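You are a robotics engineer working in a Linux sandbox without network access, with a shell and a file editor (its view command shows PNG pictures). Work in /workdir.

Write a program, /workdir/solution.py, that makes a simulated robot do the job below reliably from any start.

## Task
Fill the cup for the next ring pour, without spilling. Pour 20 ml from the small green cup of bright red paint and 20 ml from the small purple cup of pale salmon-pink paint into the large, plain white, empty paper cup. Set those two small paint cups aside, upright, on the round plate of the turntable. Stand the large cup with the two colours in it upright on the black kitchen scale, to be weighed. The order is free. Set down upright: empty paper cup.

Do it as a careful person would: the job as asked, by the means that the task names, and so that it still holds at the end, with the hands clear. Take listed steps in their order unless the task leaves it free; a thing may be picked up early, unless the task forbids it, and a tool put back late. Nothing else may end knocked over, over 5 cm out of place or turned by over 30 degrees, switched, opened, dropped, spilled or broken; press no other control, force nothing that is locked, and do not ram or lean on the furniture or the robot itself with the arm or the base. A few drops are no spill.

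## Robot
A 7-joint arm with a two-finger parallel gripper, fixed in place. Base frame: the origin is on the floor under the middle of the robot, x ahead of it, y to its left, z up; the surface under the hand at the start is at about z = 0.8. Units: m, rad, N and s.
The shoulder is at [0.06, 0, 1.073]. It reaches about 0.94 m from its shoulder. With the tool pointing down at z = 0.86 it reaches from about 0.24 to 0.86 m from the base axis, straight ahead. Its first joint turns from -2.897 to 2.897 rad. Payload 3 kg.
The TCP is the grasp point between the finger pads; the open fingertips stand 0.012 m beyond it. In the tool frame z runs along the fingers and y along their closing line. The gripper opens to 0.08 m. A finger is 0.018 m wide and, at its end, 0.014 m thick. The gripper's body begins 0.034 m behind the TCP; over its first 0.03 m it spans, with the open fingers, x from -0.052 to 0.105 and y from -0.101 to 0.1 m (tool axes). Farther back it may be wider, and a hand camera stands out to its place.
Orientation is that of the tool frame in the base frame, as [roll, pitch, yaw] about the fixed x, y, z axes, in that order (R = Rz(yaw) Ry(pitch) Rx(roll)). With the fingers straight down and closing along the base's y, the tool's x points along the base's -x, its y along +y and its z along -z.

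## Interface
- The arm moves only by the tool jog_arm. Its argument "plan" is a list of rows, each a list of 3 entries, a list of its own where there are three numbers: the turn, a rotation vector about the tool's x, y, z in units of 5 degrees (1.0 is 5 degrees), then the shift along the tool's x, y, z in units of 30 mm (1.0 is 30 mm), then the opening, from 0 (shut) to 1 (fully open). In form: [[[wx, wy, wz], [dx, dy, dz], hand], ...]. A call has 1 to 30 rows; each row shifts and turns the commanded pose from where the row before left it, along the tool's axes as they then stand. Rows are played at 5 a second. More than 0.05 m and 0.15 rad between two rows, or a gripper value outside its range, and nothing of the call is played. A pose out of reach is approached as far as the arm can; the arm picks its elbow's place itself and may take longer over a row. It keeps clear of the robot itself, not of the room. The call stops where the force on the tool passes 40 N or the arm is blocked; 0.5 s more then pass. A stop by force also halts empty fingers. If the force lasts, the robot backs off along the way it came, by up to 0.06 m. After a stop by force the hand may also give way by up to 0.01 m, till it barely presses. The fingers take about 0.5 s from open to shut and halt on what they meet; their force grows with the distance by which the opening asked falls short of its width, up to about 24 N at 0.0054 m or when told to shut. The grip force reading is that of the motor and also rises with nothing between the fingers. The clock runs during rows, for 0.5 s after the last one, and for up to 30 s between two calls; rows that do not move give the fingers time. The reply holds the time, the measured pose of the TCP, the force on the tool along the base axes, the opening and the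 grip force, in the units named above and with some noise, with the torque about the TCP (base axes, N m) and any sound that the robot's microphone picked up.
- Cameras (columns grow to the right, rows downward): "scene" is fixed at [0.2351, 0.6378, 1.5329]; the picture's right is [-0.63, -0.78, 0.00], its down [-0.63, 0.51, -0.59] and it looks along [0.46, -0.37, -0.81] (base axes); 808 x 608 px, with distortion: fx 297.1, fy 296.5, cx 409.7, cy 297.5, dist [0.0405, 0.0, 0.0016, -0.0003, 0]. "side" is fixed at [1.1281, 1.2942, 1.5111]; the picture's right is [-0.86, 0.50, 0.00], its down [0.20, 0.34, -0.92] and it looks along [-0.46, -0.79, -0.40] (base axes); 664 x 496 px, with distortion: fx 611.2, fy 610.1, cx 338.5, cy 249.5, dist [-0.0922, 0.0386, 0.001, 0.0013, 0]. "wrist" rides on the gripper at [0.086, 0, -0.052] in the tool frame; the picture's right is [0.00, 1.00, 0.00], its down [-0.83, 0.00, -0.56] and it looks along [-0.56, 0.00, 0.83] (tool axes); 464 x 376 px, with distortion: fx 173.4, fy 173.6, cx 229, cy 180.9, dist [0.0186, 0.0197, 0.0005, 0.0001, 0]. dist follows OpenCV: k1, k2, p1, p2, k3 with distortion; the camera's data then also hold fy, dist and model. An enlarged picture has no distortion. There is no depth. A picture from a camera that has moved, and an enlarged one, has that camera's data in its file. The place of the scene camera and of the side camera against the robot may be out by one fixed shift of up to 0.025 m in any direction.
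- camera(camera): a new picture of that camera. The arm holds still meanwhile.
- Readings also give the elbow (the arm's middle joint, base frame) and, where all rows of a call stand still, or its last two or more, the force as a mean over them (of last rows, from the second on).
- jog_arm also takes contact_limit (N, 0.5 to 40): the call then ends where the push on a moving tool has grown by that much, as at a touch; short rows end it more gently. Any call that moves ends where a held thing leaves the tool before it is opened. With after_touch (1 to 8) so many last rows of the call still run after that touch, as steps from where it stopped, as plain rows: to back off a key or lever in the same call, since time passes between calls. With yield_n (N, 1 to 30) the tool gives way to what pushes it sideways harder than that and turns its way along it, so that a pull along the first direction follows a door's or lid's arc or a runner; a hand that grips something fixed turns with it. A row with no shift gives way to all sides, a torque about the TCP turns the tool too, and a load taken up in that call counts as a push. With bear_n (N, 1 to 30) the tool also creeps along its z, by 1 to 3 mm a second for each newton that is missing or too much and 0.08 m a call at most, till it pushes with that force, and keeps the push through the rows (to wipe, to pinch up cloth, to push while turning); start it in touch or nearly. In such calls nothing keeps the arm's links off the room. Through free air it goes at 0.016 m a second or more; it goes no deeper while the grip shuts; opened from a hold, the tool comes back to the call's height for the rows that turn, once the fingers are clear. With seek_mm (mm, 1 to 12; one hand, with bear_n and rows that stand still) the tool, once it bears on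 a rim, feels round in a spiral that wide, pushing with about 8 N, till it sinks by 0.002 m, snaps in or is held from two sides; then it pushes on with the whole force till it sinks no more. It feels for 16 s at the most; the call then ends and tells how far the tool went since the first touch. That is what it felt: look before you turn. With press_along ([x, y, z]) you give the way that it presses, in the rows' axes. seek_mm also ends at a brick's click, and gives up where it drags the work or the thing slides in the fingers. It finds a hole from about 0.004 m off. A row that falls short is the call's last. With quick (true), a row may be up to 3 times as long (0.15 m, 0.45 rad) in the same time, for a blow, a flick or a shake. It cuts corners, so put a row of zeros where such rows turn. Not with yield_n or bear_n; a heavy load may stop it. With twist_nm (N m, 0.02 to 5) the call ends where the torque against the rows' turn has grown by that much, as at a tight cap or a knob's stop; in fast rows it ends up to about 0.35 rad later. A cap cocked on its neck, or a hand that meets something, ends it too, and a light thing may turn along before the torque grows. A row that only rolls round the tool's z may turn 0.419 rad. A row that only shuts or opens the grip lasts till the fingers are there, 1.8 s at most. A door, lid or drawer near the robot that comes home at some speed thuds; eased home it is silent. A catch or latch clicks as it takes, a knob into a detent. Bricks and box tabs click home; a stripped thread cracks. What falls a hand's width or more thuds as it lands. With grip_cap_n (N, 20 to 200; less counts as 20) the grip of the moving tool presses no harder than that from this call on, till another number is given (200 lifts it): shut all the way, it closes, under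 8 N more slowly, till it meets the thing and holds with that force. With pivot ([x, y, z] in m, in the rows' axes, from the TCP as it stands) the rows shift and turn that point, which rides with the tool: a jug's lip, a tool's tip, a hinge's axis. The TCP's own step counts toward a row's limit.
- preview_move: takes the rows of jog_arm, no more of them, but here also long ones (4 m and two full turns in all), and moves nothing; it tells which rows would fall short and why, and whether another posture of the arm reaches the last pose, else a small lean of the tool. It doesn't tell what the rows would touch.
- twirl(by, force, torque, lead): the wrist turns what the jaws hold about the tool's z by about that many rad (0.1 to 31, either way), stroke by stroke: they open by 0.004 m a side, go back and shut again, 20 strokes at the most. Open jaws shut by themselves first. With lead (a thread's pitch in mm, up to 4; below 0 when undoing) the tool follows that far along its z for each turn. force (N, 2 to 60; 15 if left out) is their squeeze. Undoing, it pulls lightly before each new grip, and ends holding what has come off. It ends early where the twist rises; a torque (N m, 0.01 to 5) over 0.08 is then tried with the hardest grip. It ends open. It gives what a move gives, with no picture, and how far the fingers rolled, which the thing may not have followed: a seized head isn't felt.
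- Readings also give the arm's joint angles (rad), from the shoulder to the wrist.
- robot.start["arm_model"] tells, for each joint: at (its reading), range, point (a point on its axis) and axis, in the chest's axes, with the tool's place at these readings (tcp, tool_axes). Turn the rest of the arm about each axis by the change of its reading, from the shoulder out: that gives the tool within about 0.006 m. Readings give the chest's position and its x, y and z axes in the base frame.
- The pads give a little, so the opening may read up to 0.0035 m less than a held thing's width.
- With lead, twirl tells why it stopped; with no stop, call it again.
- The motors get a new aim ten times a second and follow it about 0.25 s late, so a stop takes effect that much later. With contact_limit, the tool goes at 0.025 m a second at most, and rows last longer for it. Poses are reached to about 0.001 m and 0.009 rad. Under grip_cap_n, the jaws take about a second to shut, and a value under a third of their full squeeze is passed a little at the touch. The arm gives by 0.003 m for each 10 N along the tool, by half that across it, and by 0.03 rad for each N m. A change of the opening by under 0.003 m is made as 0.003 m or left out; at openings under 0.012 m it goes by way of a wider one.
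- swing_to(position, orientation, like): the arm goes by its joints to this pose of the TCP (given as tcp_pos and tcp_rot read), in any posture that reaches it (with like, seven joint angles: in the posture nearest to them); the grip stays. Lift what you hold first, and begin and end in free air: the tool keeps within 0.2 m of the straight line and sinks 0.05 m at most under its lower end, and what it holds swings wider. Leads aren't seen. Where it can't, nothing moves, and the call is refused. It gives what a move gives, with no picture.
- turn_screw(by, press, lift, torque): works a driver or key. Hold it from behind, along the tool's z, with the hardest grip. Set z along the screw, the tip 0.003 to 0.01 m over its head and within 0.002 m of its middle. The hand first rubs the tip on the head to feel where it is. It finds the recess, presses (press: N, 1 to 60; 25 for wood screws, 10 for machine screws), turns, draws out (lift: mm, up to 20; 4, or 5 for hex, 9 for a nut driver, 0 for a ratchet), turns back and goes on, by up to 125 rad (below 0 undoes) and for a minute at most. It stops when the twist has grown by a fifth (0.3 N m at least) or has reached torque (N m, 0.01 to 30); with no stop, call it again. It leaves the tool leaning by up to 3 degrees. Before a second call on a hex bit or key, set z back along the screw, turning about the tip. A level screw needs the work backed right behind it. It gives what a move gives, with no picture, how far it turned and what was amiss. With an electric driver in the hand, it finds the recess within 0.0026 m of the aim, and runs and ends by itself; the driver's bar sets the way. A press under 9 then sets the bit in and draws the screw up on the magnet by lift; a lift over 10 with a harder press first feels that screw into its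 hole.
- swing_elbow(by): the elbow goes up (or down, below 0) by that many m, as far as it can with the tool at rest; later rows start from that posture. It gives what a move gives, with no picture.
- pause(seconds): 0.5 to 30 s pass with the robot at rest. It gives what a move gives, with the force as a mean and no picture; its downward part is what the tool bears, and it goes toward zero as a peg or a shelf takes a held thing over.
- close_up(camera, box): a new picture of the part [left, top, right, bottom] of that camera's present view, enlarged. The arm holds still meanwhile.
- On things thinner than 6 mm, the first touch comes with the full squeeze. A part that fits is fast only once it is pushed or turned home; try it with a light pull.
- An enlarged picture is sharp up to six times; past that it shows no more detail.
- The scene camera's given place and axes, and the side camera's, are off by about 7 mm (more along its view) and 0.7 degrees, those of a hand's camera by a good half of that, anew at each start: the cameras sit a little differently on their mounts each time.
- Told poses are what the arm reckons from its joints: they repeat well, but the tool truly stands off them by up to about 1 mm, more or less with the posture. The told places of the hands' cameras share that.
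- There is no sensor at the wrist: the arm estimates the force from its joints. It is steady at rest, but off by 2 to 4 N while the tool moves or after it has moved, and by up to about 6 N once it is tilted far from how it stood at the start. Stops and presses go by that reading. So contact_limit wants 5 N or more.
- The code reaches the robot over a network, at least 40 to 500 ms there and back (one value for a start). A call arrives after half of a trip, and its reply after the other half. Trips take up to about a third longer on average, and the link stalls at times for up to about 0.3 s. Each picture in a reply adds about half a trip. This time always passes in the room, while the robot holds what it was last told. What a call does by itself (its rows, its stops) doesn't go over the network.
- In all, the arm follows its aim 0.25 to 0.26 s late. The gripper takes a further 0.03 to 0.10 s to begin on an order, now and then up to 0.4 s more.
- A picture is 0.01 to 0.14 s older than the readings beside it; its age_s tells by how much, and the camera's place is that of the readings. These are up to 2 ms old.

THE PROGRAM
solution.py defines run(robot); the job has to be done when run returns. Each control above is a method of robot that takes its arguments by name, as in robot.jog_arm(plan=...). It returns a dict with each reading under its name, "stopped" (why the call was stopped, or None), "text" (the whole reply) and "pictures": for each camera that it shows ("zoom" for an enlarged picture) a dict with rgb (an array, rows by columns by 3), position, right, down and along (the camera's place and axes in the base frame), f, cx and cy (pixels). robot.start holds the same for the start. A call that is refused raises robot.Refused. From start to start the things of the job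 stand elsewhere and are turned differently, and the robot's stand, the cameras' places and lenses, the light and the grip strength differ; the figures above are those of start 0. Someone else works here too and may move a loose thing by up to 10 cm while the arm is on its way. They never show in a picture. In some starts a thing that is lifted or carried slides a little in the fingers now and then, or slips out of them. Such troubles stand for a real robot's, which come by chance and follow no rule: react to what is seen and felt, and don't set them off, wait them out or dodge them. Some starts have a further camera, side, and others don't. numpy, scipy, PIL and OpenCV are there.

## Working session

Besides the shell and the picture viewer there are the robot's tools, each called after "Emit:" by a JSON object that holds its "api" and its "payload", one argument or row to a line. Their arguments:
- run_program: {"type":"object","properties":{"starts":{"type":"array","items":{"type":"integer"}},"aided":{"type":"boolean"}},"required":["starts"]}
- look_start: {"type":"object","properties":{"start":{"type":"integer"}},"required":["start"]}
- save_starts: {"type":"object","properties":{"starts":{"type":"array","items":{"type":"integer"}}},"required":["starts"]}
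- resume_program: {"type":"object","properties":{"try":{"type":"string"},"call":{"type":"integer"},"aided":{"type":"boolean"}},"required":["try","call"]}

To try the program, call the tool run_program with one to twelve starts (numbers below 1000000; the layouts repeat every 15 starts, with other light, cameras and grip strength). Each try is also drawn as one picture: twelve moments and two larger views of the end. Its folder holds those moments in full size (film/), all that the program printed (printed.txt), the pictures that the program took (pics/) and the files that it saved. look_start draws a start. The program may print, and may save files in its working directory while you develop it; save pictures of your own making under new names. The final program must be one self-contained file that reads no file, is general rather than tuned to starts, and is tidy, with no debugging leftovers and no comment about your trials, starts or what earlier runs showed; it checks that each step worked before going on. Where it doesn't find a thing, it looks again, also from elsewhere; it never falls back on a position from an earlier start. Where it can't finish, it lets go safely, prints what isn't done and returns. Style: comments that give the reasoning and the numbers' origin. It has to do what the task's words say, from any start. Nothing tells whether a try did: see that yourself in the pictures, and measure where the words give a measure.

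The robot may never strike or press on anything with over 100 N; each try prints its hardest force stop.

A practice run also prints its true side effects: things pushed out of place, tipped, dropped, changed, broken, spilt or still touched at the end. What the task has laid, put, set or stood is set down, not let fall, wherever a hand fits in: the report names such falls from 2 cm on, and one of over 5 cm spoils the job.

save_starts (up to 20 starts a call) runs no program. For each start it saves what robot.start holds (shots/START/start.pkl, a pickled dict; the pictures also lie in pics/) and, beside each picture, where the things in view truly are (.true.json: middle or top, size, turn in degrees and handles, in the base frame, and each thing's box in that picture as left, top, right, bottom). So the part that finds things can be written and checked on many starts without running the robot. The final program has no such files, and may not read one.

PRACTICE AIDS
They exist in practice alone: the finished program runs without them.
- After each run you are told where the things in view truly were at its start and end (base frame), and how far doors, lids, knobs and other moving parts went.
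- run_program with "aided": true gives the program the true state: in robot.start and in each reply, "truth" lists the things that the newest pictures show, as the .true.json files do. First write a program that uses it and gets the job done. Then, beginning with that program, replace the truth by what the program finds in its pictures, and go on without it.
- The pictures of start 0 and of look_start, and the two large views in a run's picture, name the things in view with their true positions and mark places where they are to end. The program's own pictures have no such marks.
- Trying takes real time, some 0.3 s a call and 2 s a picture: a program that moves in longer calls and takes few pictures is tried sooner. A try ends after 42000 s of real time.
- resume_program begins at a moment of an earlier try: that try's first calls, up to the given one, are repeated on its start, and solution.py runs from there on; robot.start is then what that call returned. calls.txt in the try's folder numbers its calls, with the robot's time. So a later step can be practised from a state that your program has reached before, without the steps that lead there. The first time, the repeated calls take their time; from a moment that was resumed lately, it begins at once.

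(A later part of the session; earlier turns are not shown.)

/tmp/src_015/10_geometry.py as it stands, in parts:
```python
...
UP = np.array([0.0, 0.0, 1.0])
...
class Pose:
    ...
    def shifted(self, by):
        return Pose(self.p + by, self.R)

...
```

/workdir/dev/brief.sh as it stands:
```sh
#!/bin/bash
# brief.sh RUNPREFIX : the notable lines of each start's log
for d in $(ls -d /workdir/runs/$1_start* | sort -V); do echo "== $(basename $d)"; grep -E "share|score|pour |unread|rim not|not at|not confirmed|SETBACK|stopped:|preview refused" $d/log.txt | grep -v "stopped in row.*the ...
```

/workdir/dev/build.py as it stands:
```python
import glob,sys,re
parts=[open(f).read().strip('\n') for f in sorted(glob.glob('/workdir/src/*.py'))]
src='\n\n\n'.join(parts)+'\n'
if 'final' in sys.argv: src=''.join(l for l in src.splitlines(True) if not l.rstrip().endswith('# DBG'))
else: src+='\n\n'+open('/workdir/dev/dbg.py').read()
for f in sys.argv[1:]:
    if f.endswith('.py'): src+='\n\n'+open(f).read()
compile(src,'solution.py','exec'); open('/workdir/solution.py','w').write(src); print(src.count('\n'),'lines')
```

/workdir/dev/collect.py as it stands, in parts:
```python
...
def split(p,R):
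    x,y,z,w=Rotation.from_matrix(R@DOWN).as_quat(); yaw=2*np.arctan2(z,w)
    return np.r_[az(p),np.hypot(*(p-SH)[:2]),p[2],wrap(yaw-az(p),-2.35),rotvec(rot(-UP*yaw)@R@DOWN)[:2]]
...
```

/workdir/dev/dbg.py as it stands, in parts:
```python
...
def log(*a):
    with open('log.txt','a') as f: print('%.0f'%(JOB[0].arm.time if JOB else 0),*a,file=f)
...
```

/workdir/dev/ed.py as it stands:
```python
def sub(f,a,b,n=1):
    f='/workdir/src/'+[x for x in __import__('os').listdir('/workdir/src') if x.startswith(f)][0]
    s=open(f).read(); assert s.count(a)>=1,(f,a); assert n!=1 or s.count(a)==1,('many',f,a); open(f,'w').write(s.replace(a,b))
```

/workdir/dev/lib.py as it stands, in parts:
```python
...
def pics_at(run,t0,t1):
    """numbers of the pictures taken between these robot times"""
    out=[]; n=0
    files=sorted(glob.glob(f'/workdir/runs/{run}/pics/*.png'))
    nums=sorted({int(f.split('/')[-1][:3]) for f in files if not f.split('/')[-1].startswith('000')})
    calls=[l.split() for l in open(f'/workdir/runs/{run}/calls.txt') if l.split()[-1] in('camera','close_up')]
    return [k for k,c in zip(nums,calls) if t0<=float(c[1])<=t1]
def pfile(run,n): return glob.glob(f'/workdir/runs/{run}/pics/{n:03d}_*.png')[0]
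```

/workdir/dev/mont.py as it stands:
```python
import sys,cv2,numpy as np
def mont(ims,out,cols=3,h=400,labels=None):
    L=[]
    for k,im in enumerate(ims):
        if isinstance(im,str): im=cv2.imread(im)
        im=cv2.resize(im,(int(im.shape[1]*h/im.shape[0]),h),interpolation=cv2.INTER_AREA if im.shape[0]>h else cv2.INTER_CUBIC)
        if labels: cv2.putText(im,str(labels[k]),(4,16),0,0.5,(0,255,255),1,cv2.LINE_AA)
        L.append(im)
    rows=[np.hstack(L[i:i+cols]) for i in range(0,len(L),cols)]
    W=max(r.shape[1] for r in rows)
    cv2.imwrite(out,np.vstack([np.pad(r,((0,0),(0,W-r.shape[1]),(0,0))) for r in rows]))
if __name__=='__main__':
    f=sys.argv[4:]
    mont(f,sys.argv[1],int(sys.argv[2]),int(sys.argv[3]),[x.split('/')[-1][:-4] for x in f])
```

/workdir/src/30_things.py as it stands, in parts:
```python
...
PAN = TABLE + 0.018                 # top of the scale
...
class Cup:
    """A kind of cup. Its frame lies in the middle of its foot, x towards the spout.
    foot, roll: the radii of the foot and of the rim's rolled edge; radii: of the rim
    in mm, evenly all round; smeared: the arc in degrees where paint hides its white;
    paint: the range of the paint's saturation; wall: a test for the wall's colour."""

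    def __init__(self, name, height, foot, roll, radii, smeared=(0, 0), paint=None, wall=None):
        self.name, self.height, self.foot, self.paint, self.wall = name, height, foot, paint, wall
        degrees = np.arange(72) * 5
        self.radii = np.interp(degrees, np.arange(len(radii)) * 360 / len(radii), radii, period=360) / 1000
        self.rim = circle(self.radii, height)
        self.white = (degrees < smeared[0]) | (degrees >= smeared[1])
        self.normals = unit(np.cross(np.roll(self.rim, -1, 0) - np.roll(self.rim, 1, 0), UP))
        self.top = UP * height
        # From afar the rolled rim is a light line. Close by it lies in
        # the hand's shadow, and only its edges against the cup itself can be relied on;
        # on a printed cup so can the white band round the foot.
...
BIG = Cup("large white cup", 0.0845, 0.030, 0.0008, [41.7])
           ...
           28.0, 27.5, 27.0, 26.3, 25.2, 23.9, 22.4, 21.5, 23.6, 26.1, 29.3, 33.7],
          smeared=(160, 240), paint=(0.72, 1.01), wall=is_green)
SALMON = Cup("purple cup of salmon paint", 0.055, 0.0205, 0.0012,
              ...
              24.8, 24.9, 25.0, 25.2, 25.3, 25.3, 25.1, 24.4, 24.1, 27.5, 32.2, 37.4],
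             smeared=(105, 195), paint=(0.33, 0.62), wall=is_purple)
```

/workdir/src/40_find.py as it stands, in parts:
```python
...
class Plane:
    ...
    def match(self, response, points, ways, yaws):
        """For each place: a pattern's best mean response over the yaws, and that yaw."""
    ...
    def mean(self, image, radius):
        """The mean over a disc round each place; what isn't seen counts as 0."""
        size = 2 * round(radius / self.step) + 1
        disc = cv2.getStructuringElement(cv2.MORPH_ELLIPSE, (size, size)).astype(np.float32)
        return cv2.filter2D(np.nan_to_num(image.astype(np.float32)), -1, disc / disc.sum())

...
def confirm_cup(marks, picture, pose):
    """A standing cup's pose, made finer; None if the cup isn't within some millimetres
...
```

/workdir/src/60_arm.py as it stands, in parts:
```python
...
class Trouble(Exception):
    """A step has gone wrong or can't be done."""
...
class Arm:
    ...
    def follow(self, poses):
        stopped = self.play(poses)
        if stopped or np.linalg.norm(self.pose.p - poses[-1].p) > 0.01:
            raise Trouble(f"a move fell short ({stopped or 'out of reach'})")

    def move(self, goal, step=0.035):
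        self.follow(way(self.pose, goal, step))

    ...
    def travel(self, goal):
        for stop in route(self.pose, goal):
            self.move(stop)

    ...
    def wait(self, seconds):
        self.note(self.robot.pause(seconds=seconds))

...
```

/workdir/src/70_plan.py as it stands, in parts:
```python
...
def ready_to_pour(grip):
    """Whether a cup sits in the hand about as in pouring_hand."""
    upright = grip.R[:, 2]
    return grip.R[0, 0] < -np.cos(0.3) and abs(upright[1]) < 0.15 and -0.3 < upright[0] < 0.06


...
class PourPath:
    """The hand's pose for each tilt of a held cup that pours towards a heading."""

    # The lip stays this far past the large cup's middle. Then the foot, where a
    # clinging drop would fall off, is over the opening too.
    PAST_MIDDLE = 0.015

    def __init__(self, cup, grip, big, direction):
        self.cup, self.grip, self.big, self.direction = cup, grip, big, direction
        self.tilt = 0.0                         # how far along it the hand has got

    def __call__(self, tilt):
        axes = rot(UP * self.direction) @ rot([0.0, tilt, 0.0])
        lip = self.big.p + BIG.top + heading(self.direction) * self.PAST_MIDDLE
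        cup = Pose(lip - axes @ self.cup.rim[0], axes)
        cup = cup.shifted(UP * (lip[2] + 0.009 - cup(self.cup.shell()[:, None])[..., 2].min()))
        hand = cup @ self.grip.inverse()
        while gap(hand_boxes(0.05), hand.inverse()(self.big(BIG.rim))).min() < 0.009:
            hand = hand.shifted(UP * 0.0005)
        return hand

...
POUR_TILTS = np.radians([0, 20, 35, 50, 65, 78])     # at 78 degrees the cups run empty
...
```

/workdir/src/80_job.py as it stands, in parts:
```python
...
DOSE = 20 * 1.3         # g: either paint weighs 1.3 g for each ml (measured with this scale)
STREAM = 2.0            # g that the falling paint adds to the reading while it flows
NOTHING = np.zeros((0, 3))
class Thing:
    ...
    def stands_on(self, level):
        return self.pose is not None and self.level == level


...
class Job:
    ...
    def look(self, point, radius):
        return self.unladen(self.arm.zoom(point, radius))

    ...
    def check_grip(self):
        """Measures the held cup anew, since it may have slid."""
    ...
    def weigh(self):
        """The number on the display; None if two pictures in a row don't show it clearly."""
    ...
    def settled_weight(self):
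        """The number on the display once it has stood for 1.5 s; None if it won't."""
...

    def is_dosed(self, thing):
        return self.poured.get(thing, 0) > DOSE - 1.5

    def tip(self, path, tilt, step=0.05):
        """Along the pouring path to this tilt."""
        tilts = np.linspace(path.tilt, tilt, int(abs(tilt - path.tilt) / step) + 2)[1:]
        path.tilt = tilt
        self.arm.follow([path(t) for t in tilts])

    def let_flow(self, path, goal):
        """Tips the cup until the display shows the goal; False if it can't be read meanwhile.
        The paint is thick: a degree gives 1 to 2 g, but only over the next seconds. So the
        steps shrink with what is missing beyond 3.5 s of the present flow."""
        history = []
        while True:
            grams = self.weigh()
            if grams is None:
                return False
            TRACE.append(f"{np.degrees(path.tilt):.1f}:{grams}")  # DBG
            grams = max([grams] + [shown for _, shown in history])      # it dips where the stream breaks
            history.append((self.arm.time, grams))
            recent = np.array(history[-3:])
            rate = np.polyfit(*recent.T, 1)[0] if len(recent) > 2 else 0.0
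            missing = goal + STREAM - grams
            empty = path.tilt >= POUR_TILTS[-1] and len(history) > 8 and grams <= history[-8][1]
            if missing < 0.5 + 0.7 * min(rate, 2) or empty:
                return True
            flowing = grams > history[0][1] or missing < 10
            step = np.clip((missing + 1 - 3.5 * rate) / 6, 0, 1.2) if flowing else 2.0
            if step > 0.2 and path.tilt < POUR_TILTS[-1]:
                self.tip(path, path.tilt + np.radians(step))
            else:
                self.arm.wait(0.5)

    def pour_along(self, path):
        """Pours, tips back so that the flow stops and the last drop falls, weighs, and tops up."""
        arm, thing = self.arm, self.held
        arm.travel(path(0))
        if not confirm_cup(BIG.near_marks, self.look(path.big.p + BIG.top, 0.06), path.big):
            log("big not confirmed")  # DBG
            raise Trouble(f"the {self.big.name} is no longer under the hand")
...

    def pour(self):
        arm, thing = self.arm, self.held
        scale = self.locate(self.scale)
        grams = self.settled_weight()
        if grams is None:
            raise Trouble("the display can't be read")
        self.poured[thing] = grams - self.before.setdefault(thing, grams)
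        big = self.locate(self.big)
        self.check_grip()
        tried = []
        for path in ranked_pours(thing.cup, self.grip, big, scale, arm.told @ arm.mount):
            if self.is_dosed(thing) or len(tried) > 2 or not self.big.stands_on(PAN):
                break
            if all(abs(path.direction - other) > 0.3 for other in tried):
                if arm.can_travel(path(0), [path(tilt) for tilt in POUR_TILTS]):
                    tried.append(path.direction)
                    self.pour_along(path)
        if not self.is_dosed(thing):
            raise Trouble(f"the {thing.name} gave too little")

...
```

```bash
cd /workdir && cat > dev/slides.py <<'E'
import sys,glob,re,numpy as np
for d in sorted(glob.glob(f'/workdir/runs/{sys.argv[1]}_start*'),key=lambda s:int(s.split('start')[1])):
    L=open(d+'/log.txt').read().splitlines(); out=[]; E=[]; shares=[]
    for k,l in enumerate(L):
        m=re.match(r'(\d+) grip \[(.*?)\] \[(.*?)\] \[(.*?)\]',l)
        if not m: continue
        sh,dp,dr=(np.array(x.split(),float) for x in m.groups()[1:]); shares.append(sh.max())
        e=re.search(r'err \[(.*?)\] yaw (-?\d+) tilt (\d+)/(\w+)',L[k+1]) if k+1<len(L) and 'located' not in L[k+1] else None
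        ee=np.array(e[1].split(),float) if e else np.zeros(3); E.append(np.abs(ee).max())
        if np.abs(dp).max()>3.5 or np.abs(dr[:2]).max()>4 or sh.max()<.72 or np.abs(ee).max()>3: out.append(f't{m[1]} sh{sh.max()} d{dp.tolist()} r{dr.tolist()}'+(f' err{ee.tolist()} tilt {e[3]}/{e[4]}' if e else ''))
    C=[l.split() for l in open(d+'/calls.txt') if l.split()[-1]=='close_up']; t=np.diff([float(c[1]) for c in C])
    print(d.split('_')[-1],'cycle %.2f'%np.median(t[(t>.75)&(t<3)]),'minshare',min(shares),'maxerr',max(E),*out,sep=' | ')
E
python3 dev/slides.py 016 | cut -c1-700; python3 dev/slides.py 018 | cut -c1-700
```

```text
start0 | cycle 1.30 | minshare | 0.77 | maxerr | 4.0 | t124 sh0.81 d[-5.1, 0.9, 1.9] r[-0.3, -0.9, 8.0] err[4.0, -0.0, -2.0] tilt 1/0
start1 | cycle 1.70 | minshare | 0.73 | maxerr | 4.0 | t229 sh0.96 d[-1.4, -0.4, -0.0] r[0.3, -0.0, 2.3] err[1.0, -4.0, -1.0] tilt 0/2
start2 | cycle 1.50 | minshare | 0.77 | maxerr | 5.0 | t265 sh0.88 d[-2.2, 0.7, 0.9] r[1.3, 0.2, -4.4] err[4.0, -1.0, -1.0] tilt 2/2 | t332 sh0.83 d[-2.4, 0.7, 1.0] r[1.0, 0.0, -4.4] err[5.0, -1.0, -1.0] tilt 1/1 | t469 sh0.88 d[-2.0, 0.5, 1.0] r[1.1, 0.0, -3.4] err[5.0, -1.0, -1.0] tilt 1/1
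start3 | cycle 1.10 | minshare | 0.73 | maxerr | 4.0 | t247 sh0.79 d[-2.1, -0.6, 1.4] r[2.8, -1.8, 1.9] err[-3.0, 4.0, -1.0] tilt 4/0 | t252 sh0.81 d[1.0, -0.2, -0.7] r[-0.1, 1.0, -0.6] err[-1.0, 4.0, -1.0] tilt 3/0
start4 | cycle 1.50 | minshare | 0.79 | maxerr | 3.0
start5 | cycle 1.90 | minshare | 0.69 | maxerr | 3.0 | t407 sh0.69 d[-1.6, -0.1, 1.0] r[-1.7, -0.7, -2.1] err[-3.0, 1.0, -0.0] tilt 2/0
start6 | cycle 1.60 | minshare | 0.79 | maxerr | 3.0 | t341 sh0.79 d[-4.3, -1.9, 2.3] r[0.0, 0.5, 1.0] err[-2.0, -1.0, -1.0] tilt 1/0
start7 | cycle 1.40 | minshare | 0.79 | maxerr | 4.0 | t134 sh0.79 d[0.2, 1.3, 0.0] r[1.7, -0.5, -6.0] err[-4.0, -0.0, 0.0] tilt 2/1 | t361 sh0.8 d[1.3, 0.1, 11.3] r[-3.3, 0.5, -1.6] err[0.0, 3.0, -3.0] tilt 3/3
start8 | cycle 0.90 | minshare | 0.79 | maxerr | 4.0 | t141 sh0.84 d[-1.0, -0.3, 0.6] r[-0.0, -0.1, -0.7] err[4.0, 1.0, -1.0] tilt 0/2
start9 | cycle 1.10 | minshare | 0.66 | maxerr | 3.0 | t289 sh0.78 d[-4.1, 0.0, 1.4] r[-0.8, 0.5, 5.5] err[2.0, -0.0, -1.0] tilt 2/2 | t369 sh0.66 d[2.5, -1.4, -0.4] r[-1.4, -1.0, -1.7] err[1.0, 1.0, -1.0] tilt 2/1
start10 | cycle 0.90 | minshare | 0.75 | maxerr | 2.0
start11 | cycle 1.00 | minshare | 0.78 | maxerr | 3.0
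start12 | cycle 1.00 | minshare | 0.7 | maxerr | 3.0 | t234 sh0.71 d[-1.4, 0.5, 0.5] r[-0.6, 0.3, 1.4] err[-3.0, 0.0, 0.0] tilt 1/0 | t239 sh0.7 d[-0.6, 0.4, 0.3] r[-0.5, -0.9, -2.2] err[-2.0, 2.0, 0.0] tilt 1/0
start13 | cycle 1.40 | minshare | 0.69 | maxerr | 3.0 | t158 sh0.85 d[-1.8, -3.6, -0.5] r[-3.0, 0.8, 5.4] err[1.0, -1.0, -0.0] tilt 3/2 | t220 sh0.94 d[-4.5, 1.1, 1.3] r[-0.2, -1.1, 0.4] err[2.0, -2.0, -0.0] tilt 1/1 | t363 sh0.69 d[3.5, -1.6, -1.6] r[-2.2, 0.4, 0.5] err[-2.0, -3.0, 1.0] tilt 2/1
start14 | cycle 1.40 | minshare | 0.66 | maxerr | 4.0 | t196 sh0.88 d[2.5, -0.2, -1.6] r[0.5, 0.1, -0.8] err[3.0, -4.0, 1.0] tilt 1/2 | t201 sh0.89 d[-0.3, -0.2, 0.3] r[-0.0, -0.2, 0.5] err[3.0, -4.0, 0.0] tilt 1/2 | t214 sh0.85 d[-8.2, -0.0, 2.9] r[1.0, -0.9, -2.0] err[4.0, -3.0, -1.0] tilt 1/1 | t451 sh0.66 d[3.0, -0.8, -0.5] r[-1.6, -0.4, -1.2] err[-1.0, -1.0, -1.0] tilt 2/1
```

```bash
cd /workdir && awk '$1>=335 && $1<=450' runs/018_start7/log.txt | grep -v " pour " | sed 's/  */ /g; s/the force on the tool.*got//' | cut -c1-150; cat > /tmp/t7.py <<'E'
exec(open('/workdir/dev/lib.py').read())
L=[];N=[]
for run,t in [('018_start7',349),('018_start7',361),('018_start14',201),('018_start14',214)]:
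    n=pics_at(run,t-1.7,t+1.8); print(run,n); L.append(pfile(run,n[-1])); N.append(f'{run} {n[-1]}')
mont(L,'v/a.png',4,400,N)
E
python3 /tmp/t7.py
```

```text
337 hover [-0.5 -0.8 0. ]
344 shut 0.05 18.3 [0.1, 0.2, -0.1]
344 grip [0.79 0.8 0.73 0.73] [-1.2 1.1 0. ] [ 1.8 -0.3 2.5]
344 err [-2. 0. -0.] yaw -3 tilt 2/0
349 grip [0.77 0.79 0.77 0.78] [-0.3 0.5 -0.2] [0.1 0. 0.8]
349 err [-2. 0. -0.] yaw -4 tilt 2/0
356 located scale [ 0.3984 -0.0479 0.818 ] 0 err [-2. 2. 9.] yaw 90 tilt 0/0
361 located large white cup [ 0.431 -0.0478 0.818 ] -4 err [-2. 2. 0.] yaw 98 tilt 0/0
361 grip [0.35 0.79 0.8 0.8 ] [ 1.3 0.1 11.3] [-3.3 0.5 -1.6]
361 err [ 0. 3. -3.] yaw -0 tilt 3/3
361 pours [(0.1, -50), (0.1, 40), (0.09, 35), (0.09, -45)]
367 grip [0.79 0.69 0.69 0.74] [ 0.7 -0.9 -0.3] [0.1 0.4 0.1]
367 err [-1. 1. -2.] yaw 0 tilt 0/1
441 located turntable [0.398 0.5813 0.87 ] 0 err [-2. 1. 0.] yaw 90 tilt 0/None
443 located purple cup of salmon paint [0.3629 0.5202 0.87 ] 88 err [-1. 1. -0.] yaw 0 tilt 0/0
448 grip [0.8 0.8 0.8 0.8] [-1.8 0.8 0.3] [ 0.1 -0.1 0.3]
448 err [-2. 1. -2.] yaw 0 tilt 0/1
018_start7 [317]
018_start7 [327, 328]
018_start14 [168]
018_start14 [178, 179]
```

View /workdir/v/a.png

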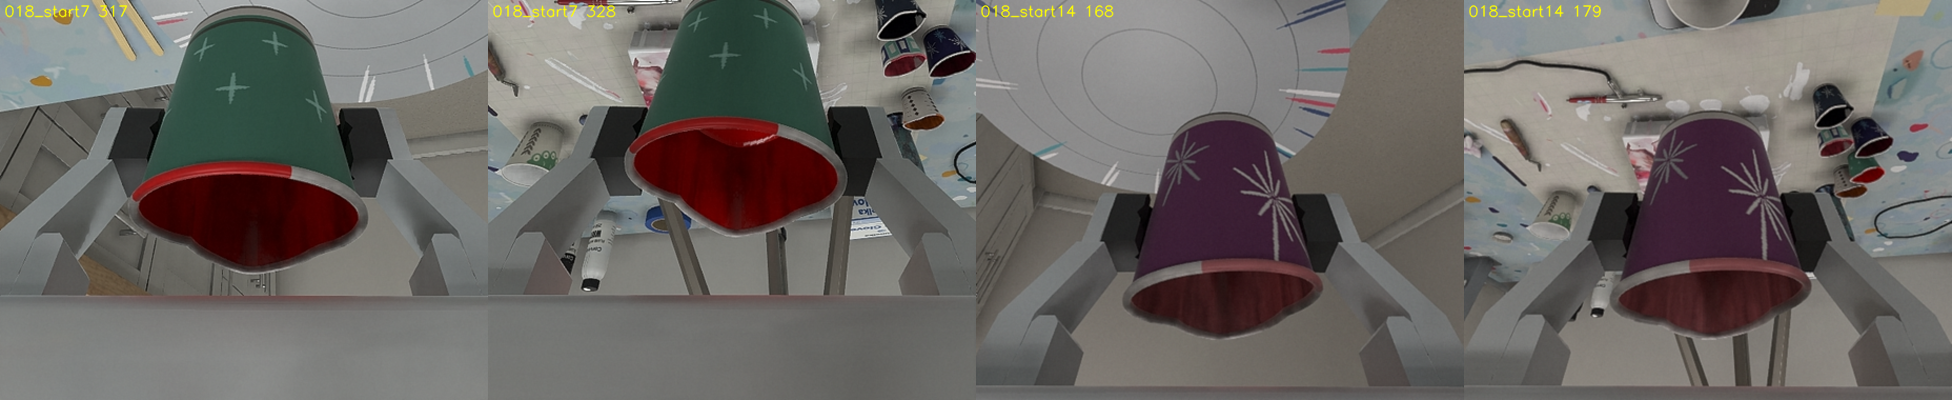

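```bash
cd /workdir && python3 - <<'E'
exec(open('/workdir/dev/ed.py').read())
s=open('src/80_job.py').read()
a=s.index('    def is_dosed'); b=s.index('    def pour(self):')
s=s[:a]+'''    def is_dosed(self, thing):
        """Up to 2 g (1.5 ml) short counts, since a new start of the stream would give 5 g."""
        return self.poured.get(thing, 0) > DOSE - 2.5

    def tip(self, path, tilt, step=0.05, wait=0.0):
        """Along the pouring path to this tilt, in rows of 0.2 s, after a wait in the same call."""
        tilts = np.linspace(path.tilt, tilt, int(abs(tilt - path.tilt) / step) + 2)
        path.tilt = tilt
        self.arm.follow([path(tilts[0])] * round(wait / 0.2) + [path(t) for t in tilts[1:]])

    def let_flow(self, path, goal):
        """Tips the cup at an even pace until the next reading would come too late.
        Gives the seconds that the paint is still to run; None if the display can't be read."""
        times, shown = [], []
        while path.tilt < POUR_TILTS[-1]:
            grams = self.weigh()
            if grams is None:
                return None
            TRACE.append(f"{np.degrees(path.tilt):.1f}:{grams}")  # DBG
            times, shown = np.r_[times, self.arm.time], np.r_[shown, grams]
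            cycle = np.median(np.diff(times)) if len(times) > 1 else 1.0
            step = FLOW * cycle / path.cup.grams_per_degree
            if grams > shown[0] + 1:
                # A line through the last readings evens out their jitter of 1 g; a gush counts at once.
                ago = times[-5:] - times[-1]
                rate = np.clip(np.polyfit(ago, shown[-5:], 1)[0], 0.7 * FLOW, 2 * FLOW)
                level = max(np.mean((shown[-5:] - rate * ago)[-3:]), grams - 1)
                left = (goal + STREAM - level) / rate - 0.6 * cycle     # from picture to next move
                if left < cycle:
                    TRACE.append(f"[cycle {cycle:.1f} rate {rate:.1f} level {level:.1f} left {left:.1f}]")  # DBG
                    return max(left, 0.0)
            elif goal - grams > 15:
                step = 2.0                      # nothing runs yet, and a first gush does no harm
            self.tip(path, path.tilt + np.radians(min(step, 3.0)))
        return 5.0

    def pour_along(self, path):
        """Pours, tips back by 20 degrees so that the stream breaks, weighs, and tops up if need be."""
        arm, thing = self.arm, self.held
        arm.travel(path(0).shifted(UP * 0.015))
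        if not confirm_cup(BIG.near_marks, self.look(path.big.p + BIG.top, 0.06), path.big):
            raise Trouble(f"the {self.big.name} is no longer under the hand")
        resume = np.radians(14)                 # even a cup filled to 10 mm under its rim holds that
        for _ in range(3):
            self.check_grip()
            if not ready_to_pour(self.grip):
                break
            path.grip, left = self.grip, None
            arm.move(path(path.tilt))
            try:
                self.tip(path, max(resume, path.tilt))
                left = self.let_flow(path, self.before[thing] + DOSE)
            finally:
                resume = path.tilt - np.radians(2)
                self.tip(path, max(path.tilt - np.radians(20), 0), 0.1, left or 0.0)
            grams = self.settled_weight()
            log("pour", self.before[thing], *TRACE, "->", grams, "worst", max(m[1] for m in MISFITS), min(m[2] for m in MISFITS)); TRACE.clear(); MISFITS.clear()  # DBG
            if grams is not None:
                self.poured[thing] = grams - self.before[thing]
            if left is None or grams is None or self.is_dosed(thing):
                break
        self.tip(path, 0.0)
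        arm.wait(4)                             # what runs down the outside drips into the large cup

'''+s[b:]
open('src/80_job.py','w').write(s)
sub('80','''STREAM = 2.0            # g that the falling paint adds to the reading while it flows''',
'''STREAM = 2.3            # g that the falling paint adds to the reading while it runs
FLOW = 1.5              # g/s; under 0.7 the stream breaks, and starts again only with a gush''')
sub('80','''if self.is_dosed(thing) or len(tried) > 2 or not self.big.stands_on(PAN):''','''if self.is_dosed(thing) or len(tried) > 2 or not (self.big.stands_on(PAN) and ready_to_pour(self.grip)):''')
sub('80','''raise Trouble(f"the {thing.name} gave too little")''','''raise Trouble(f"the pour from the {thing.name} is unfinished")''')
sub('30','''    paint: the range of the paint's saturation; wall: a test for the wall's colour."""

    def __init__(self, name, height, foot, roll, radii, smeared=(0, 0), paint=None, wall=None):
        self.name, self.height, self.foot, self.paint, self.wall = name, height, foot, paint, wall
''','''    paint: the range of the paint's saturation; wall: a test for the wall's colour;
    grams_per_degree: what the spout gives for a degree of tilt, by the scale."""

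    def __init__(self, name, height, foot, roll, radii, smeared=(0, 0), paint=None, wall=None, grams_per_degree=None):
        self.name, self.height, self.foot, self.paint, self.wall = name, height, foot, paint, wall
        self.grams_per_degree = grams_per_degree
''')
sub('30','wall=is_green)','wall=is_green, grams_per_degree=1.15)')
sub('30','wall=is_purple)','wall=is_purple, grams_per_degree=2.1)')
sub('70','''    PAST_MIDDLE = 0.015
''','''    PAST_MIDDLE = 0.015
    ABOVE_RIM = 0.013           # room for the cup to slide down in the fingers until its rim catches
''')
sub('70','(lip[2] + 0.009 - cup','(lip[2] + self.ABOVE_RIM - cup')
E
sed -i 's/(\[^ \]+ \[^ \]+ \[^ \]+ \[^ \]+ ->)/([^ ]+ [^ ]+ [^ ]+ \\[.*\\] ->)/' dev/brief.sh; cat dev/brief.sh | tail -1 | cut -c 300-; python3 dev/build.py
```

```text
 's/pour ([0-9]+) .* ([^ ]+ [^ ]+ [^ ]+ \[.*\] ->)/pour \1 .. \2/' | cut -c1-160 | tr '\n' '|'; echo; done
1432 lines
```

Emit:
{"api": "run_program", "payload": {
  "starts": [15,16,17,18,19,5],
  "aided": true
}}

```text
start 15: the program ran to its end; ended at 439 s after 388 calls; force stops 0; side effects: none; picture: runs/019_start15/film.png
truly, at the start (base frame, m): red paint cup middle [0.911, 0.15, 0.827], turned -90.0 degrees; empty pouring cup middle [0.595, 0.201, 0.842], turned 87.0 degrees; turntable plate top [0.45, 0.53, 0.87], turned -90.0 degrees; salmon paint cup middle [0.603, 0.068, 0.827], turned -59.0 degrees; kitchen scale pan top [0.468, -0.1, 0.818], turned -90.0 degrees; kitchen scale middle [0.45, -0.1, 0.809], turned -90.0 degrees; kitchen scale tare button middle [0.364, -0.155, 0.819], slid to -0.0 (shut 0.0, open 0.002)
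truly, at the end (base frame, m): red paint cup middle [0.514, 0.498, 0.898], turned 58.0 degrees; empty pouring cup middle [0.485, -0.1, 0.86], turned 72.0 degrees; turntable plate top [0.45, 0.53, 0.87], turned -90.0 degrees; salmon paint cup middle [0.415, 0.473, 0.898], turned 18.0 degrees; kitchen scale pan top [0.468, -0.1, 0.818], turned -90.0 degrees; kitchen scale middle [0.45, -0.1, 0.809], turned -90.0 degrees; kitchen scale tare button middle [0.364, -0.155, 0.819], slid to -0.0 (shut 0.0, open 0.002)
truly, parts that move: kitchen scale tare button slides from 0 (shut) to 2 (open) mm: -0 at the start, -0 to -0 on the way, -0 at the end; turntable turns from 0 (shut) to 360 (open) degrees: -0 at the start, -0.5 to -0 on the way, -0.2 at the end; torch gas knob turns from 0 (shut) to 120 (open) degrees: 0 at the start, 0 to 0 on the way, 0 at the end; torch ignition button slides from 0 (shut) to 5 (open) mm: -0 at the start, -0 to -0 on the way, -0 at the end; second leg lock turns from 0 (shut) to 70 (open) degrees: -0 at the start, -0 to -0 on the way, -0 at the end; airbrush trigger slides from 0 (shut) to 4 (open) mm: -0 at the start, -0 to -0 on the way, -0 at the end; second tripod leg slides from 0 (shut) to 180 (open) mm: -0 at the start, -0 to -0 on the way, -0 at the end
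Poured 25 g from the purple cup of salmon paint.
Poured 25 g from the green cup of red paint.

start 16: the program ran to its end; ended at 441 s after 389 calls; force stops 0; side effects: none; picture: runs/019_start16/film.png
truly, at the start (base frame, m): red paint cup middle [0.811, 0.25, 0.827], turned -90.0 degrees; empty pouring cup middle [0.476, 0.355, 0.842], turned -65.0 degrees; turntable plate top [0.35, 0.63, 0.87], turned -90.0 degrees; salmon paint cup middle [0.556, 0.177, 0.827], turned 157.0 degrees; kitchen scale pan top [0.368, 0.0, 0.818], turned -90.0 degrees; turntable middle [0.35, 0.63, 0.866], turned to -0.0 degrees (shut 0.0, open 360.0); turntable base middle [0.35, 0.63, 0.826], turned -90.0 degrees
truly, at the end (base frame, m): red paint cup middle [0.411, 0.598, 0.898], turned 43.0 degrees; empty pouring cup middle [0.384, 0.0, 0.86], turned -93.0 degrees; turntable plate top [0.35, 0.63, 0.87], turned -90.0 degrees; salmon paint cup middle [0.311, 0.574, 0.898], turned 34.0 degrees; kitchen scale pan top [0.368, 0.0, 0.818], turned -90.0 degrees; kitchen scale middle [0.35, 0.0, 0.809], turned -90.0 degrees; kitchen scale tare button middle [0.264, -0.055, 0.819], slid to -0.0 (shut 0.0, open 0.002)
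truly, parts that move: turntable turns from 0 (shut) to 360 (open) degrees: -0 at the start, -0 to 0.4 on the way, 0.2 at the end; kitchen scale tare button slides from 0 (shut) to 2 (open) mm: -0 at the start, -0 to -0 on the way, -0 at the end; airbrush trigger slides from 0 (shut) to 4 (open) mm: -0 at the start, -0 to -0 on the way, -0 at the end; torch gas knob turns from 0 (shut) to 120 (open) degrees: 0 at the start, 0 to 0 on the way, 0 at the end; second leg lock turns from 0 (shut) to 70 (open) degrees: -0 at the start, -0 to -0 on the way, -0 at the end; torch ignition button slides from 0 (shut) to 5 (open) mm: -0 at the start, -0 to -0 on the way, -0 at the end; second tripod leg slides from 0 (shut) to 180 (open) mm: -0 at the start, -0 to -0 on the way, -0 at the end
Poured 26 g from the purple cup of salmon paint.
Poured 27 g from the green cup of red paint.

start 17: the program ran to its end; ended at 433 s after 396 calls; force stops 0; side effects: none; picture: runs/019_start17/film.png
truly, at the start (base frame, m): red paint cup middle [0.844, 0.209, 0.827], turned -7.0 degrees; empty pouring cup middle [0.461, 0.149, 0.842], turned 162.0 degrees; turntable plate top [0.4, 0.63, 0.87], turned -90.0 degrees; salmon paint cup middle [0.591, 0.173, 0.827], turned -140.0 degrees; kitchen scale pan top [0.418, 0.0, 0.818], turned -90.0 degrees; kitchen scale middle [0.4, 0.0, 0.809], turned -90.0 degrees; airbrush middle [0.61, -0.191, 0.806], turned 82.0 degrees; airbrush trigger middle [0.643, -0.185, 0.807], slid to -0.0 (shut 0.0, open 0.004); kitchen scale tare button middle [0.314, -0.055, 0.819], slid to -0.0 (shut 0.0, open 0.002); navy paint cup middle [0.682, 0.163, 0.827], turned -90.0 degrees; wet painting middle [0.818, -0.079,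 0.826], turned -96.0 degrees
truly, at the end (base frame, m): red paint cup middle [0.465, 0.596, 0.898], turned 43.0 degrees; empty pouring cup middle [0.434, -0.001, 0.86], turned 148.0 degrees; turntable plate top [0.4, 0.63, 0.87], turned -90.0 degrees; salmon paint cup middle [0.366, 0.574, 0.898], turned 19.0 degrees; kitchen scale pan top [0.418, 0.0, 0.818], turned -90.0 degrees; kitchen scale middle [0.4, 0.0, 0.809], turned -90.0 degrees; kitchen scale tare button middle [0.314, -0.055, 0.819], slid to -0.0 (shut 0.0, open 0.002)
truly, parts that move: airbrush trigger slides from 0 (shut) to 4 (open) mm: -0 at the start, -0 to -0 on the way, -0 at the end; kitchen scale tare button slides from 0 (shut) to 2 (open) mm: -0 at the start, -0 to -0 on the way, -0 at the end; turntable turns from 0 (shut) to 360 (open) degrees: -0 at the start, -0.3 to 0.1 on the way, 0.1 at the end; torch gas knob turns from 0 (shut) to 120 (open) degrees: 0 at the start, 0 to 0 on the way, 0 at the end; second leg lock turns from 0 (shut) to 70 (open) degrees: -0 at the start, -0 to -0 on the way, -0 at the end; second tripod leg slides from 0 (shut) to 180 (open) mm: -0 at the start, -0 to -0 on the way, -0 at the end; record button slides from 0 (shut) to 2 (open) mm: -0 at the start, -0 to -0 on the way, -0 at the end
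Poured 25 g from the purple cup of salmon paint.
Poured 27 g from the green cup of red paint.

start 18: the program ran to its end; ended at 473 s after 381 calls; force stops 0; side effects: none; picture: runs/019_start18/film.png
truly, at the start (base frame, m): red paint cup middle [0.861, 0.2, 0.827], turned -90.0 degrees; empty pouring cup middle [0.421, 0.206, 0.842], turned 160.0 degrees; turntable plate top [0.4, 0.58, 0.87], turned -90.0 degrees; salmon paint cup middle [0.606, 0.032, 0.827], turned -90.0 degrees; kitchen scale pan top [0.418, -0.05, 0.818], turned -90.0 degrees; kitchen scale middle [0.4, -0.05, 0.809], turned -90.0 degrees; airbrush middle [0.61, -0.241, 0.806], turned 82.0 degrees; kitchen scale tare button middle [0.314, -0.105, 0.819], slid to -0.0 (shut 0.0, open 0.002)
truly, at the end (base frame, m): red paint cup middle [0.463, 0.544, 0.898], turned 43.0 degrees; empty pouring cup middle [0.434, -0.05, 0.86], turned 143.0 degrees; turntable plate top [0.4, 0.58, 0.87], turned -90.0 degrees; salmon paint cup middle [0.365, 0.525, 0.898], turned 18.0 degrees; kitchen scale pan top [0.418, -0.05, 0.818], turned -90.0 degrees; kitchen scale middle [0.4, -0.05, 0.809], turned -90.0 degrees; kitchen scale tare button middle [0.314, -0.105, 0.819], slid to -0.0 (shut 0.0, open 0.002)
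truly, parts that move: kitchen scale tare button slides from 0 (shut) to 2 (open) mm: -0 at the start, -0 to -0 on the way, -0 at the end; airbrush trigger slides from 0 (shut) to 4 (open) mm: -0 at the start, -0 to -0 on the way, -0 at the end; turntable turns from 0 (shut) to 360 (open) degrees: -0 at the start, -0 to 0.7 on the way, 0.3 at the end; second leg lock turns from 0 (shut) to 70 (open) degrees: -0 at the start, -0 to -0 on the way, -0 at the end; torch gas knob turns from 0 (shut) to 120 (open) degrees: 0 at the start, 0 to 0 on the way, 0 at the end; second tripod leg slides from 0 (shut) to 180 (open) mm: -0 at the start, -0 to -0 on the way, -0 at the end; torch ignition button slides from 0 (shut) to 5 (open) mm: -0 at the start, -0 to -0 on the way, -0 at the end
Poured 25 g from the purple cup of salmon paint.
Poured 26 g from the green cup of red paint.

start 19: the program ran to its end; ended at 435 s after 395 calls; force stops 0; side effects: none; picture: runs/019_start19/film.png
truly, at the start (base frame, m): red paint cup middle [0.893, 0.159, 0.827], turned -112.0 degrees; empty pouring cup middle [0.341, 0.28, 0.842], turned -73.0 degrees; turntable plate top [0.45, 0.63, 0.87], turned -90.0 degrees; salmon paint cup middle [0.656, 0.232, 0.827], turned -93.0 degrees; kitchen scale pan top [0.468, 0.0, 0.818], turned -90.0 degrees; turntable middle [0.45, 0.63, 0.866], turned to -0.0 degrees (shut 0.0, open 360.0); turntable base middle [0.45, 0.63, 0.826], turned -90.0 degrees
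truly, at the end (base frame, m): red paint cup middle [0.512, 0.596, 0.898], turned 58.0 degrees; empty pouring cup middle [0.484, -0.001, 0.86], turned -104.0 degrees; turntable plate top [0.45, 0.63, 0.87], turned -90.0 degrees; salmon paint cup middle [0.413, 0.571, 0.898], turned 18.0 degrees; kitchen scale pan top [0.468, 0.0, 0.818], turned -90.0 degrees; kitchen scale middle [0.45, 0.0, 0.809], turned -90.0 degrees; kitchen scale tare button middle [0.364, -0.055, 0.819], slid to -0.0 (shut 0.0, open 0.002)
truly, parts that move: turntable turns from 0 (shut) to 360 (open) degrees: -0 at the start, -0.2 to 0.2 on the way, -0.2 at the end; kitchen scale tare button slides from 0 (shut) to 2 (open) mm: -0 at the start, -0 to -0 on the way, -0 at the end; airbrush trigger slides from 0 (shut) to 4 (open) mm: -0 at the start, -0 to -0 on the way, -0 at the end; torch gas knob turns from 0 (shut) to 120 (open) degrees: 0 at the start, 0 to 0 on the way, 0 at the end; second leg lock turns from 0 (shut) to 70 (open) degrees: -0 at the start, -0 to -0 on the way, -0 at the end; torch ignition button slides from 0 (shut) to 5 (open) mm: -0 at the start, -0 to -0 on the way, -0 at the end; second tripod leg slides from 0 (shut) to 180 (open) mm: -0 at the start, -0 to -0 on the way, -0 at the end
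Poured 25 g from the purple cup of salmon paint.
Poured 27 g from the green cup of red paint.

start 5: the program ran to its end; ended at 463 s after 317 calls; force stops 0; side effects: none; picture: runs/019_start5/film.png
truly, at the start (base frame, m): red paint cup middle [0.846, 0.129, 0.827], turned -11.0 degrees; empty pouring cup middle [0.466, 0.198, 0.842], turned -151.0 degrees; turntable plate top [0.4, 0.53, 0.87], turned -90.0 degrees; salmon paint cup middle [0.635, -0.086, 0.827], turned -172.0 degrees; kitchen scale pan top [0.418, -0.1, 0.818], turned -90.0 degrees; navy paint cup middle [0.682, 0.063, 0.827], turned -90.0 degrees; kitchen scale middle [0.4, -0.1, 0.809], turned -90.0 degrees
truly, at the end (base frame, m): red paint cup middle [0.461, 0.498, 0.898], turned 41.0 degrees; empty pouring cup middle [0.434, -0.103, 0.86], turned -165.0 degrees; turntable plate top [0.4, 0.53, 0.87], turned -90.0 degrees; salmon paint cup middle [0.363, 0.475, 0.898], turned 18.0 degrees; kitchen scale pan top [0.418, -0.1, 0.818], turned -90.0 degrees; kitchen scale middle [0.4, -0.1, 0.809], turned -90.0 degrees; kitchen scale tare button middle [0.314, -0.155, 0.819], slid to -0.0 (shut 0.0, open 0.002)
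truly, parts that move: turntable turns from 0 (shut) to 360 (open) degrees: -0 at the start, -0.1 to 0.2 on the way, 0.2 at the end; kitchen scale tare button slides from 0 (shut) to 2 (open) mm: -0 at the start, -0 to -0 on the way, -0 at the end; airbrush trigger slides from 0 (shut) to 4 (open) mm: -0 at the start, -0 to -0 on the way, -0 at the end; second leg lock turns from 0 (shut) to 70 (open) degrees: -0 at the start, -0 to -0 on the way, -0 at the end; second tripod leg slides from 0 (shut) to 180 (open) mm: -0 at the start, -0 to -0 on the way, -0 at the end; torch gas knob turns from 0 (shut) to 120 (open) degrees: 0 at the start, 0 to 0 on the way, 0 at the end; torch ignition button slides from 0 (shut) to 5 (open) mm: -0 at the start, -0 to -0 on the way, -0 at the end
Poured 26 g from the purple cup of salmon paint.
Poured 26 g from the green cup of red paint.
```

```bash
cd /workdir && dev/brief.sh 019; python3 dev/slides.py 019 | cut -c1-400; python3 - <<'E'
exec(open('/workdir/dev/lib.py').read())
L=[]
for s in (15,17): L+=[pfile(f'019_start{s}',n) for n in pics_at(f'019_start{s}',0,1e4)[-4:]]
mont(L,'v/a.png',4,330)
E
```

```text
== 019_start5
249 pour 8 .. 54.1:29 55.5:31 56.9:34 [cycle 1.9 rate 1.3 level 33.8 left 0.9] -> 34 worst 0.045 2.7|314 share 0.62|402 pour 34 .. 55.8:53 58.3:56 60.8:59 [cycle 1.9 rate 1.7 level 59.1 left 0.8] -> 60 worst 0.057 1.56|
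== 019_start15
189 pour 8 .. 55.4:32 56.2:33 57.1:35 [cycle 1.2 rate 1.4 level 35.0 left 0.2] -> 33 worst 0.058 1.57|388 pour 33 .. 56.9:54 58.3:56 59.8:58 [cycle 1.1 rate 2.2 level 58.6 left 0.6] -> 58 worst 0.055 1.91|
== 019_start16
202 pour 8 .. 55.4:32 56.3:33 57.1:35 [cycle 1.2 rate 1.3 level 34.8 left 0.4] -> 34 worst 0.045 2.21|389 pour 34 .. 57.9:56 59.5:57 61.1:60 [cycle 1.2 rate 1.6 level 59.5 left 1.0] -> 61 worst 0.052 2.15|
== 019_start17
185 pour 8 .. 54.6:30 55.4:33 56.2:34 [cycle 1.1 rate 1.5 level 33.9 left 0.9] -> 33 worst 0.042 2.53|265 plate score 0.6728363|384 pour 33 .. 58.7:56 60.1:58 61.6:61 [cycle 1.1 rate 1.8 level 60.3 left -0.1] -> 60 worst 0.053 2.16|401 plate score 0.69367236|
== 019_start18
205 pour 8 .. 55.0:31 56.0:33 57.0:35 [cycle 1.4 rate 1.5 level 35.0 left 0.1] -> 33 worst 0.067 1.5|420 pour 33 .. 56.4:53 58.3:56 60.1:58 [cycle 1.4 rate 1.7 level 58.0 left 1.2] -> 59 worst 0.049 2.3|
== 019_start19
184 pour 8 .. 55.4:31 56.2:33 57.0:34 [cycle 1.1 rate 1.3 level 34.2 left 0.9] -> 33 worst 0.046 2.26|385 pour 33 .. 58.1:55 59.5:57 61.0:59 [cycle 1.1 rate 1.6 level 58.7 left 1.0] -> 60 worst 0.056 2.18|
start5 | cycle 1.90 | minshare | 0.7 | maxerr | 5.0 | t182 sh0.89 d[1.9, -1.3, -0.8] r[0.2, -0.4, 0.7] err[-4.0, -0.0, 0.0] tilt 0/1 | t189 sh0.92 d[-3.9, 0.1, 1.1] r[-0.1, -1.4, 1.9] err[-1.0, -1.0, -0.0] tilt 1/1 | t322 sh0.7 d[-0.2, 0.5, 0.4] r[-1.6, 0.1, -0.1] err[-5.0, -0.0, 0.0] tilt 2/0
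start15 | cycle 1.20 | minshare | 0.68 | maxerr | 4.0 | t145 sh0.88 d[-4.1, -1.4, 1.4] r[0.1, -1.2, 3.7] err[4.0, 2.0, -1.0] tilt 1/1 | t256 sh0.91 d[-2.6, -2.3, 2.2] r[-0.6, -0.2, -1.6] err[-1.0, 4.0, -3.0] tilt 1/1 | t261 sh0.93 d[-0.2, -0.3, -0.1] r[-0.0, 0.0, -0.1] err[-0.0, 4.0, -3.0] tilt 1/1 | t325 sh0.68 d[-0.2, 0.2, 0.2] r[-0.5, 1.0, 3.1] err[2.0, -1.0, -1.0] tilt 1/0 | t330 sh0.69 d[-0.7
start16 | cycle 1.20 | minshare | 0.7 | maxerr | 2.0 | t288 sh0.7 d[0.9, -1.3, 0.3] r[-0.2, 0.2, 3.8] err[1.0, -1.0, -1.0] tilt 0/1
start17 | cycle 1.10 | minshare | 0.72 | maxerr | 2.0
start18 | cycle 1.40 | minshare | 0.78 | maxerr | 5.0 | t275 sh0.83 d[-2.1, -0.7, 1.3] r[2.7, -0.6, -2.0] err[-1.0, 4.0, -1.0] tilt 2/0 | t281 sh0.85 d[0.9, 0.1, -0.8] r[1.0, 0.3, 0.7] err[0.0, 5.0, -0.0] tilt 3/0
start19 | cycle 1.10 | minshare | 0.76 | maxerr | 3.0 | t328 sh0.78 d[0.6, 0.6, 9.3] r[-2.5, -0.0, -8.4] err[3.0, 1.0, -2.0] tilt 1/1
```

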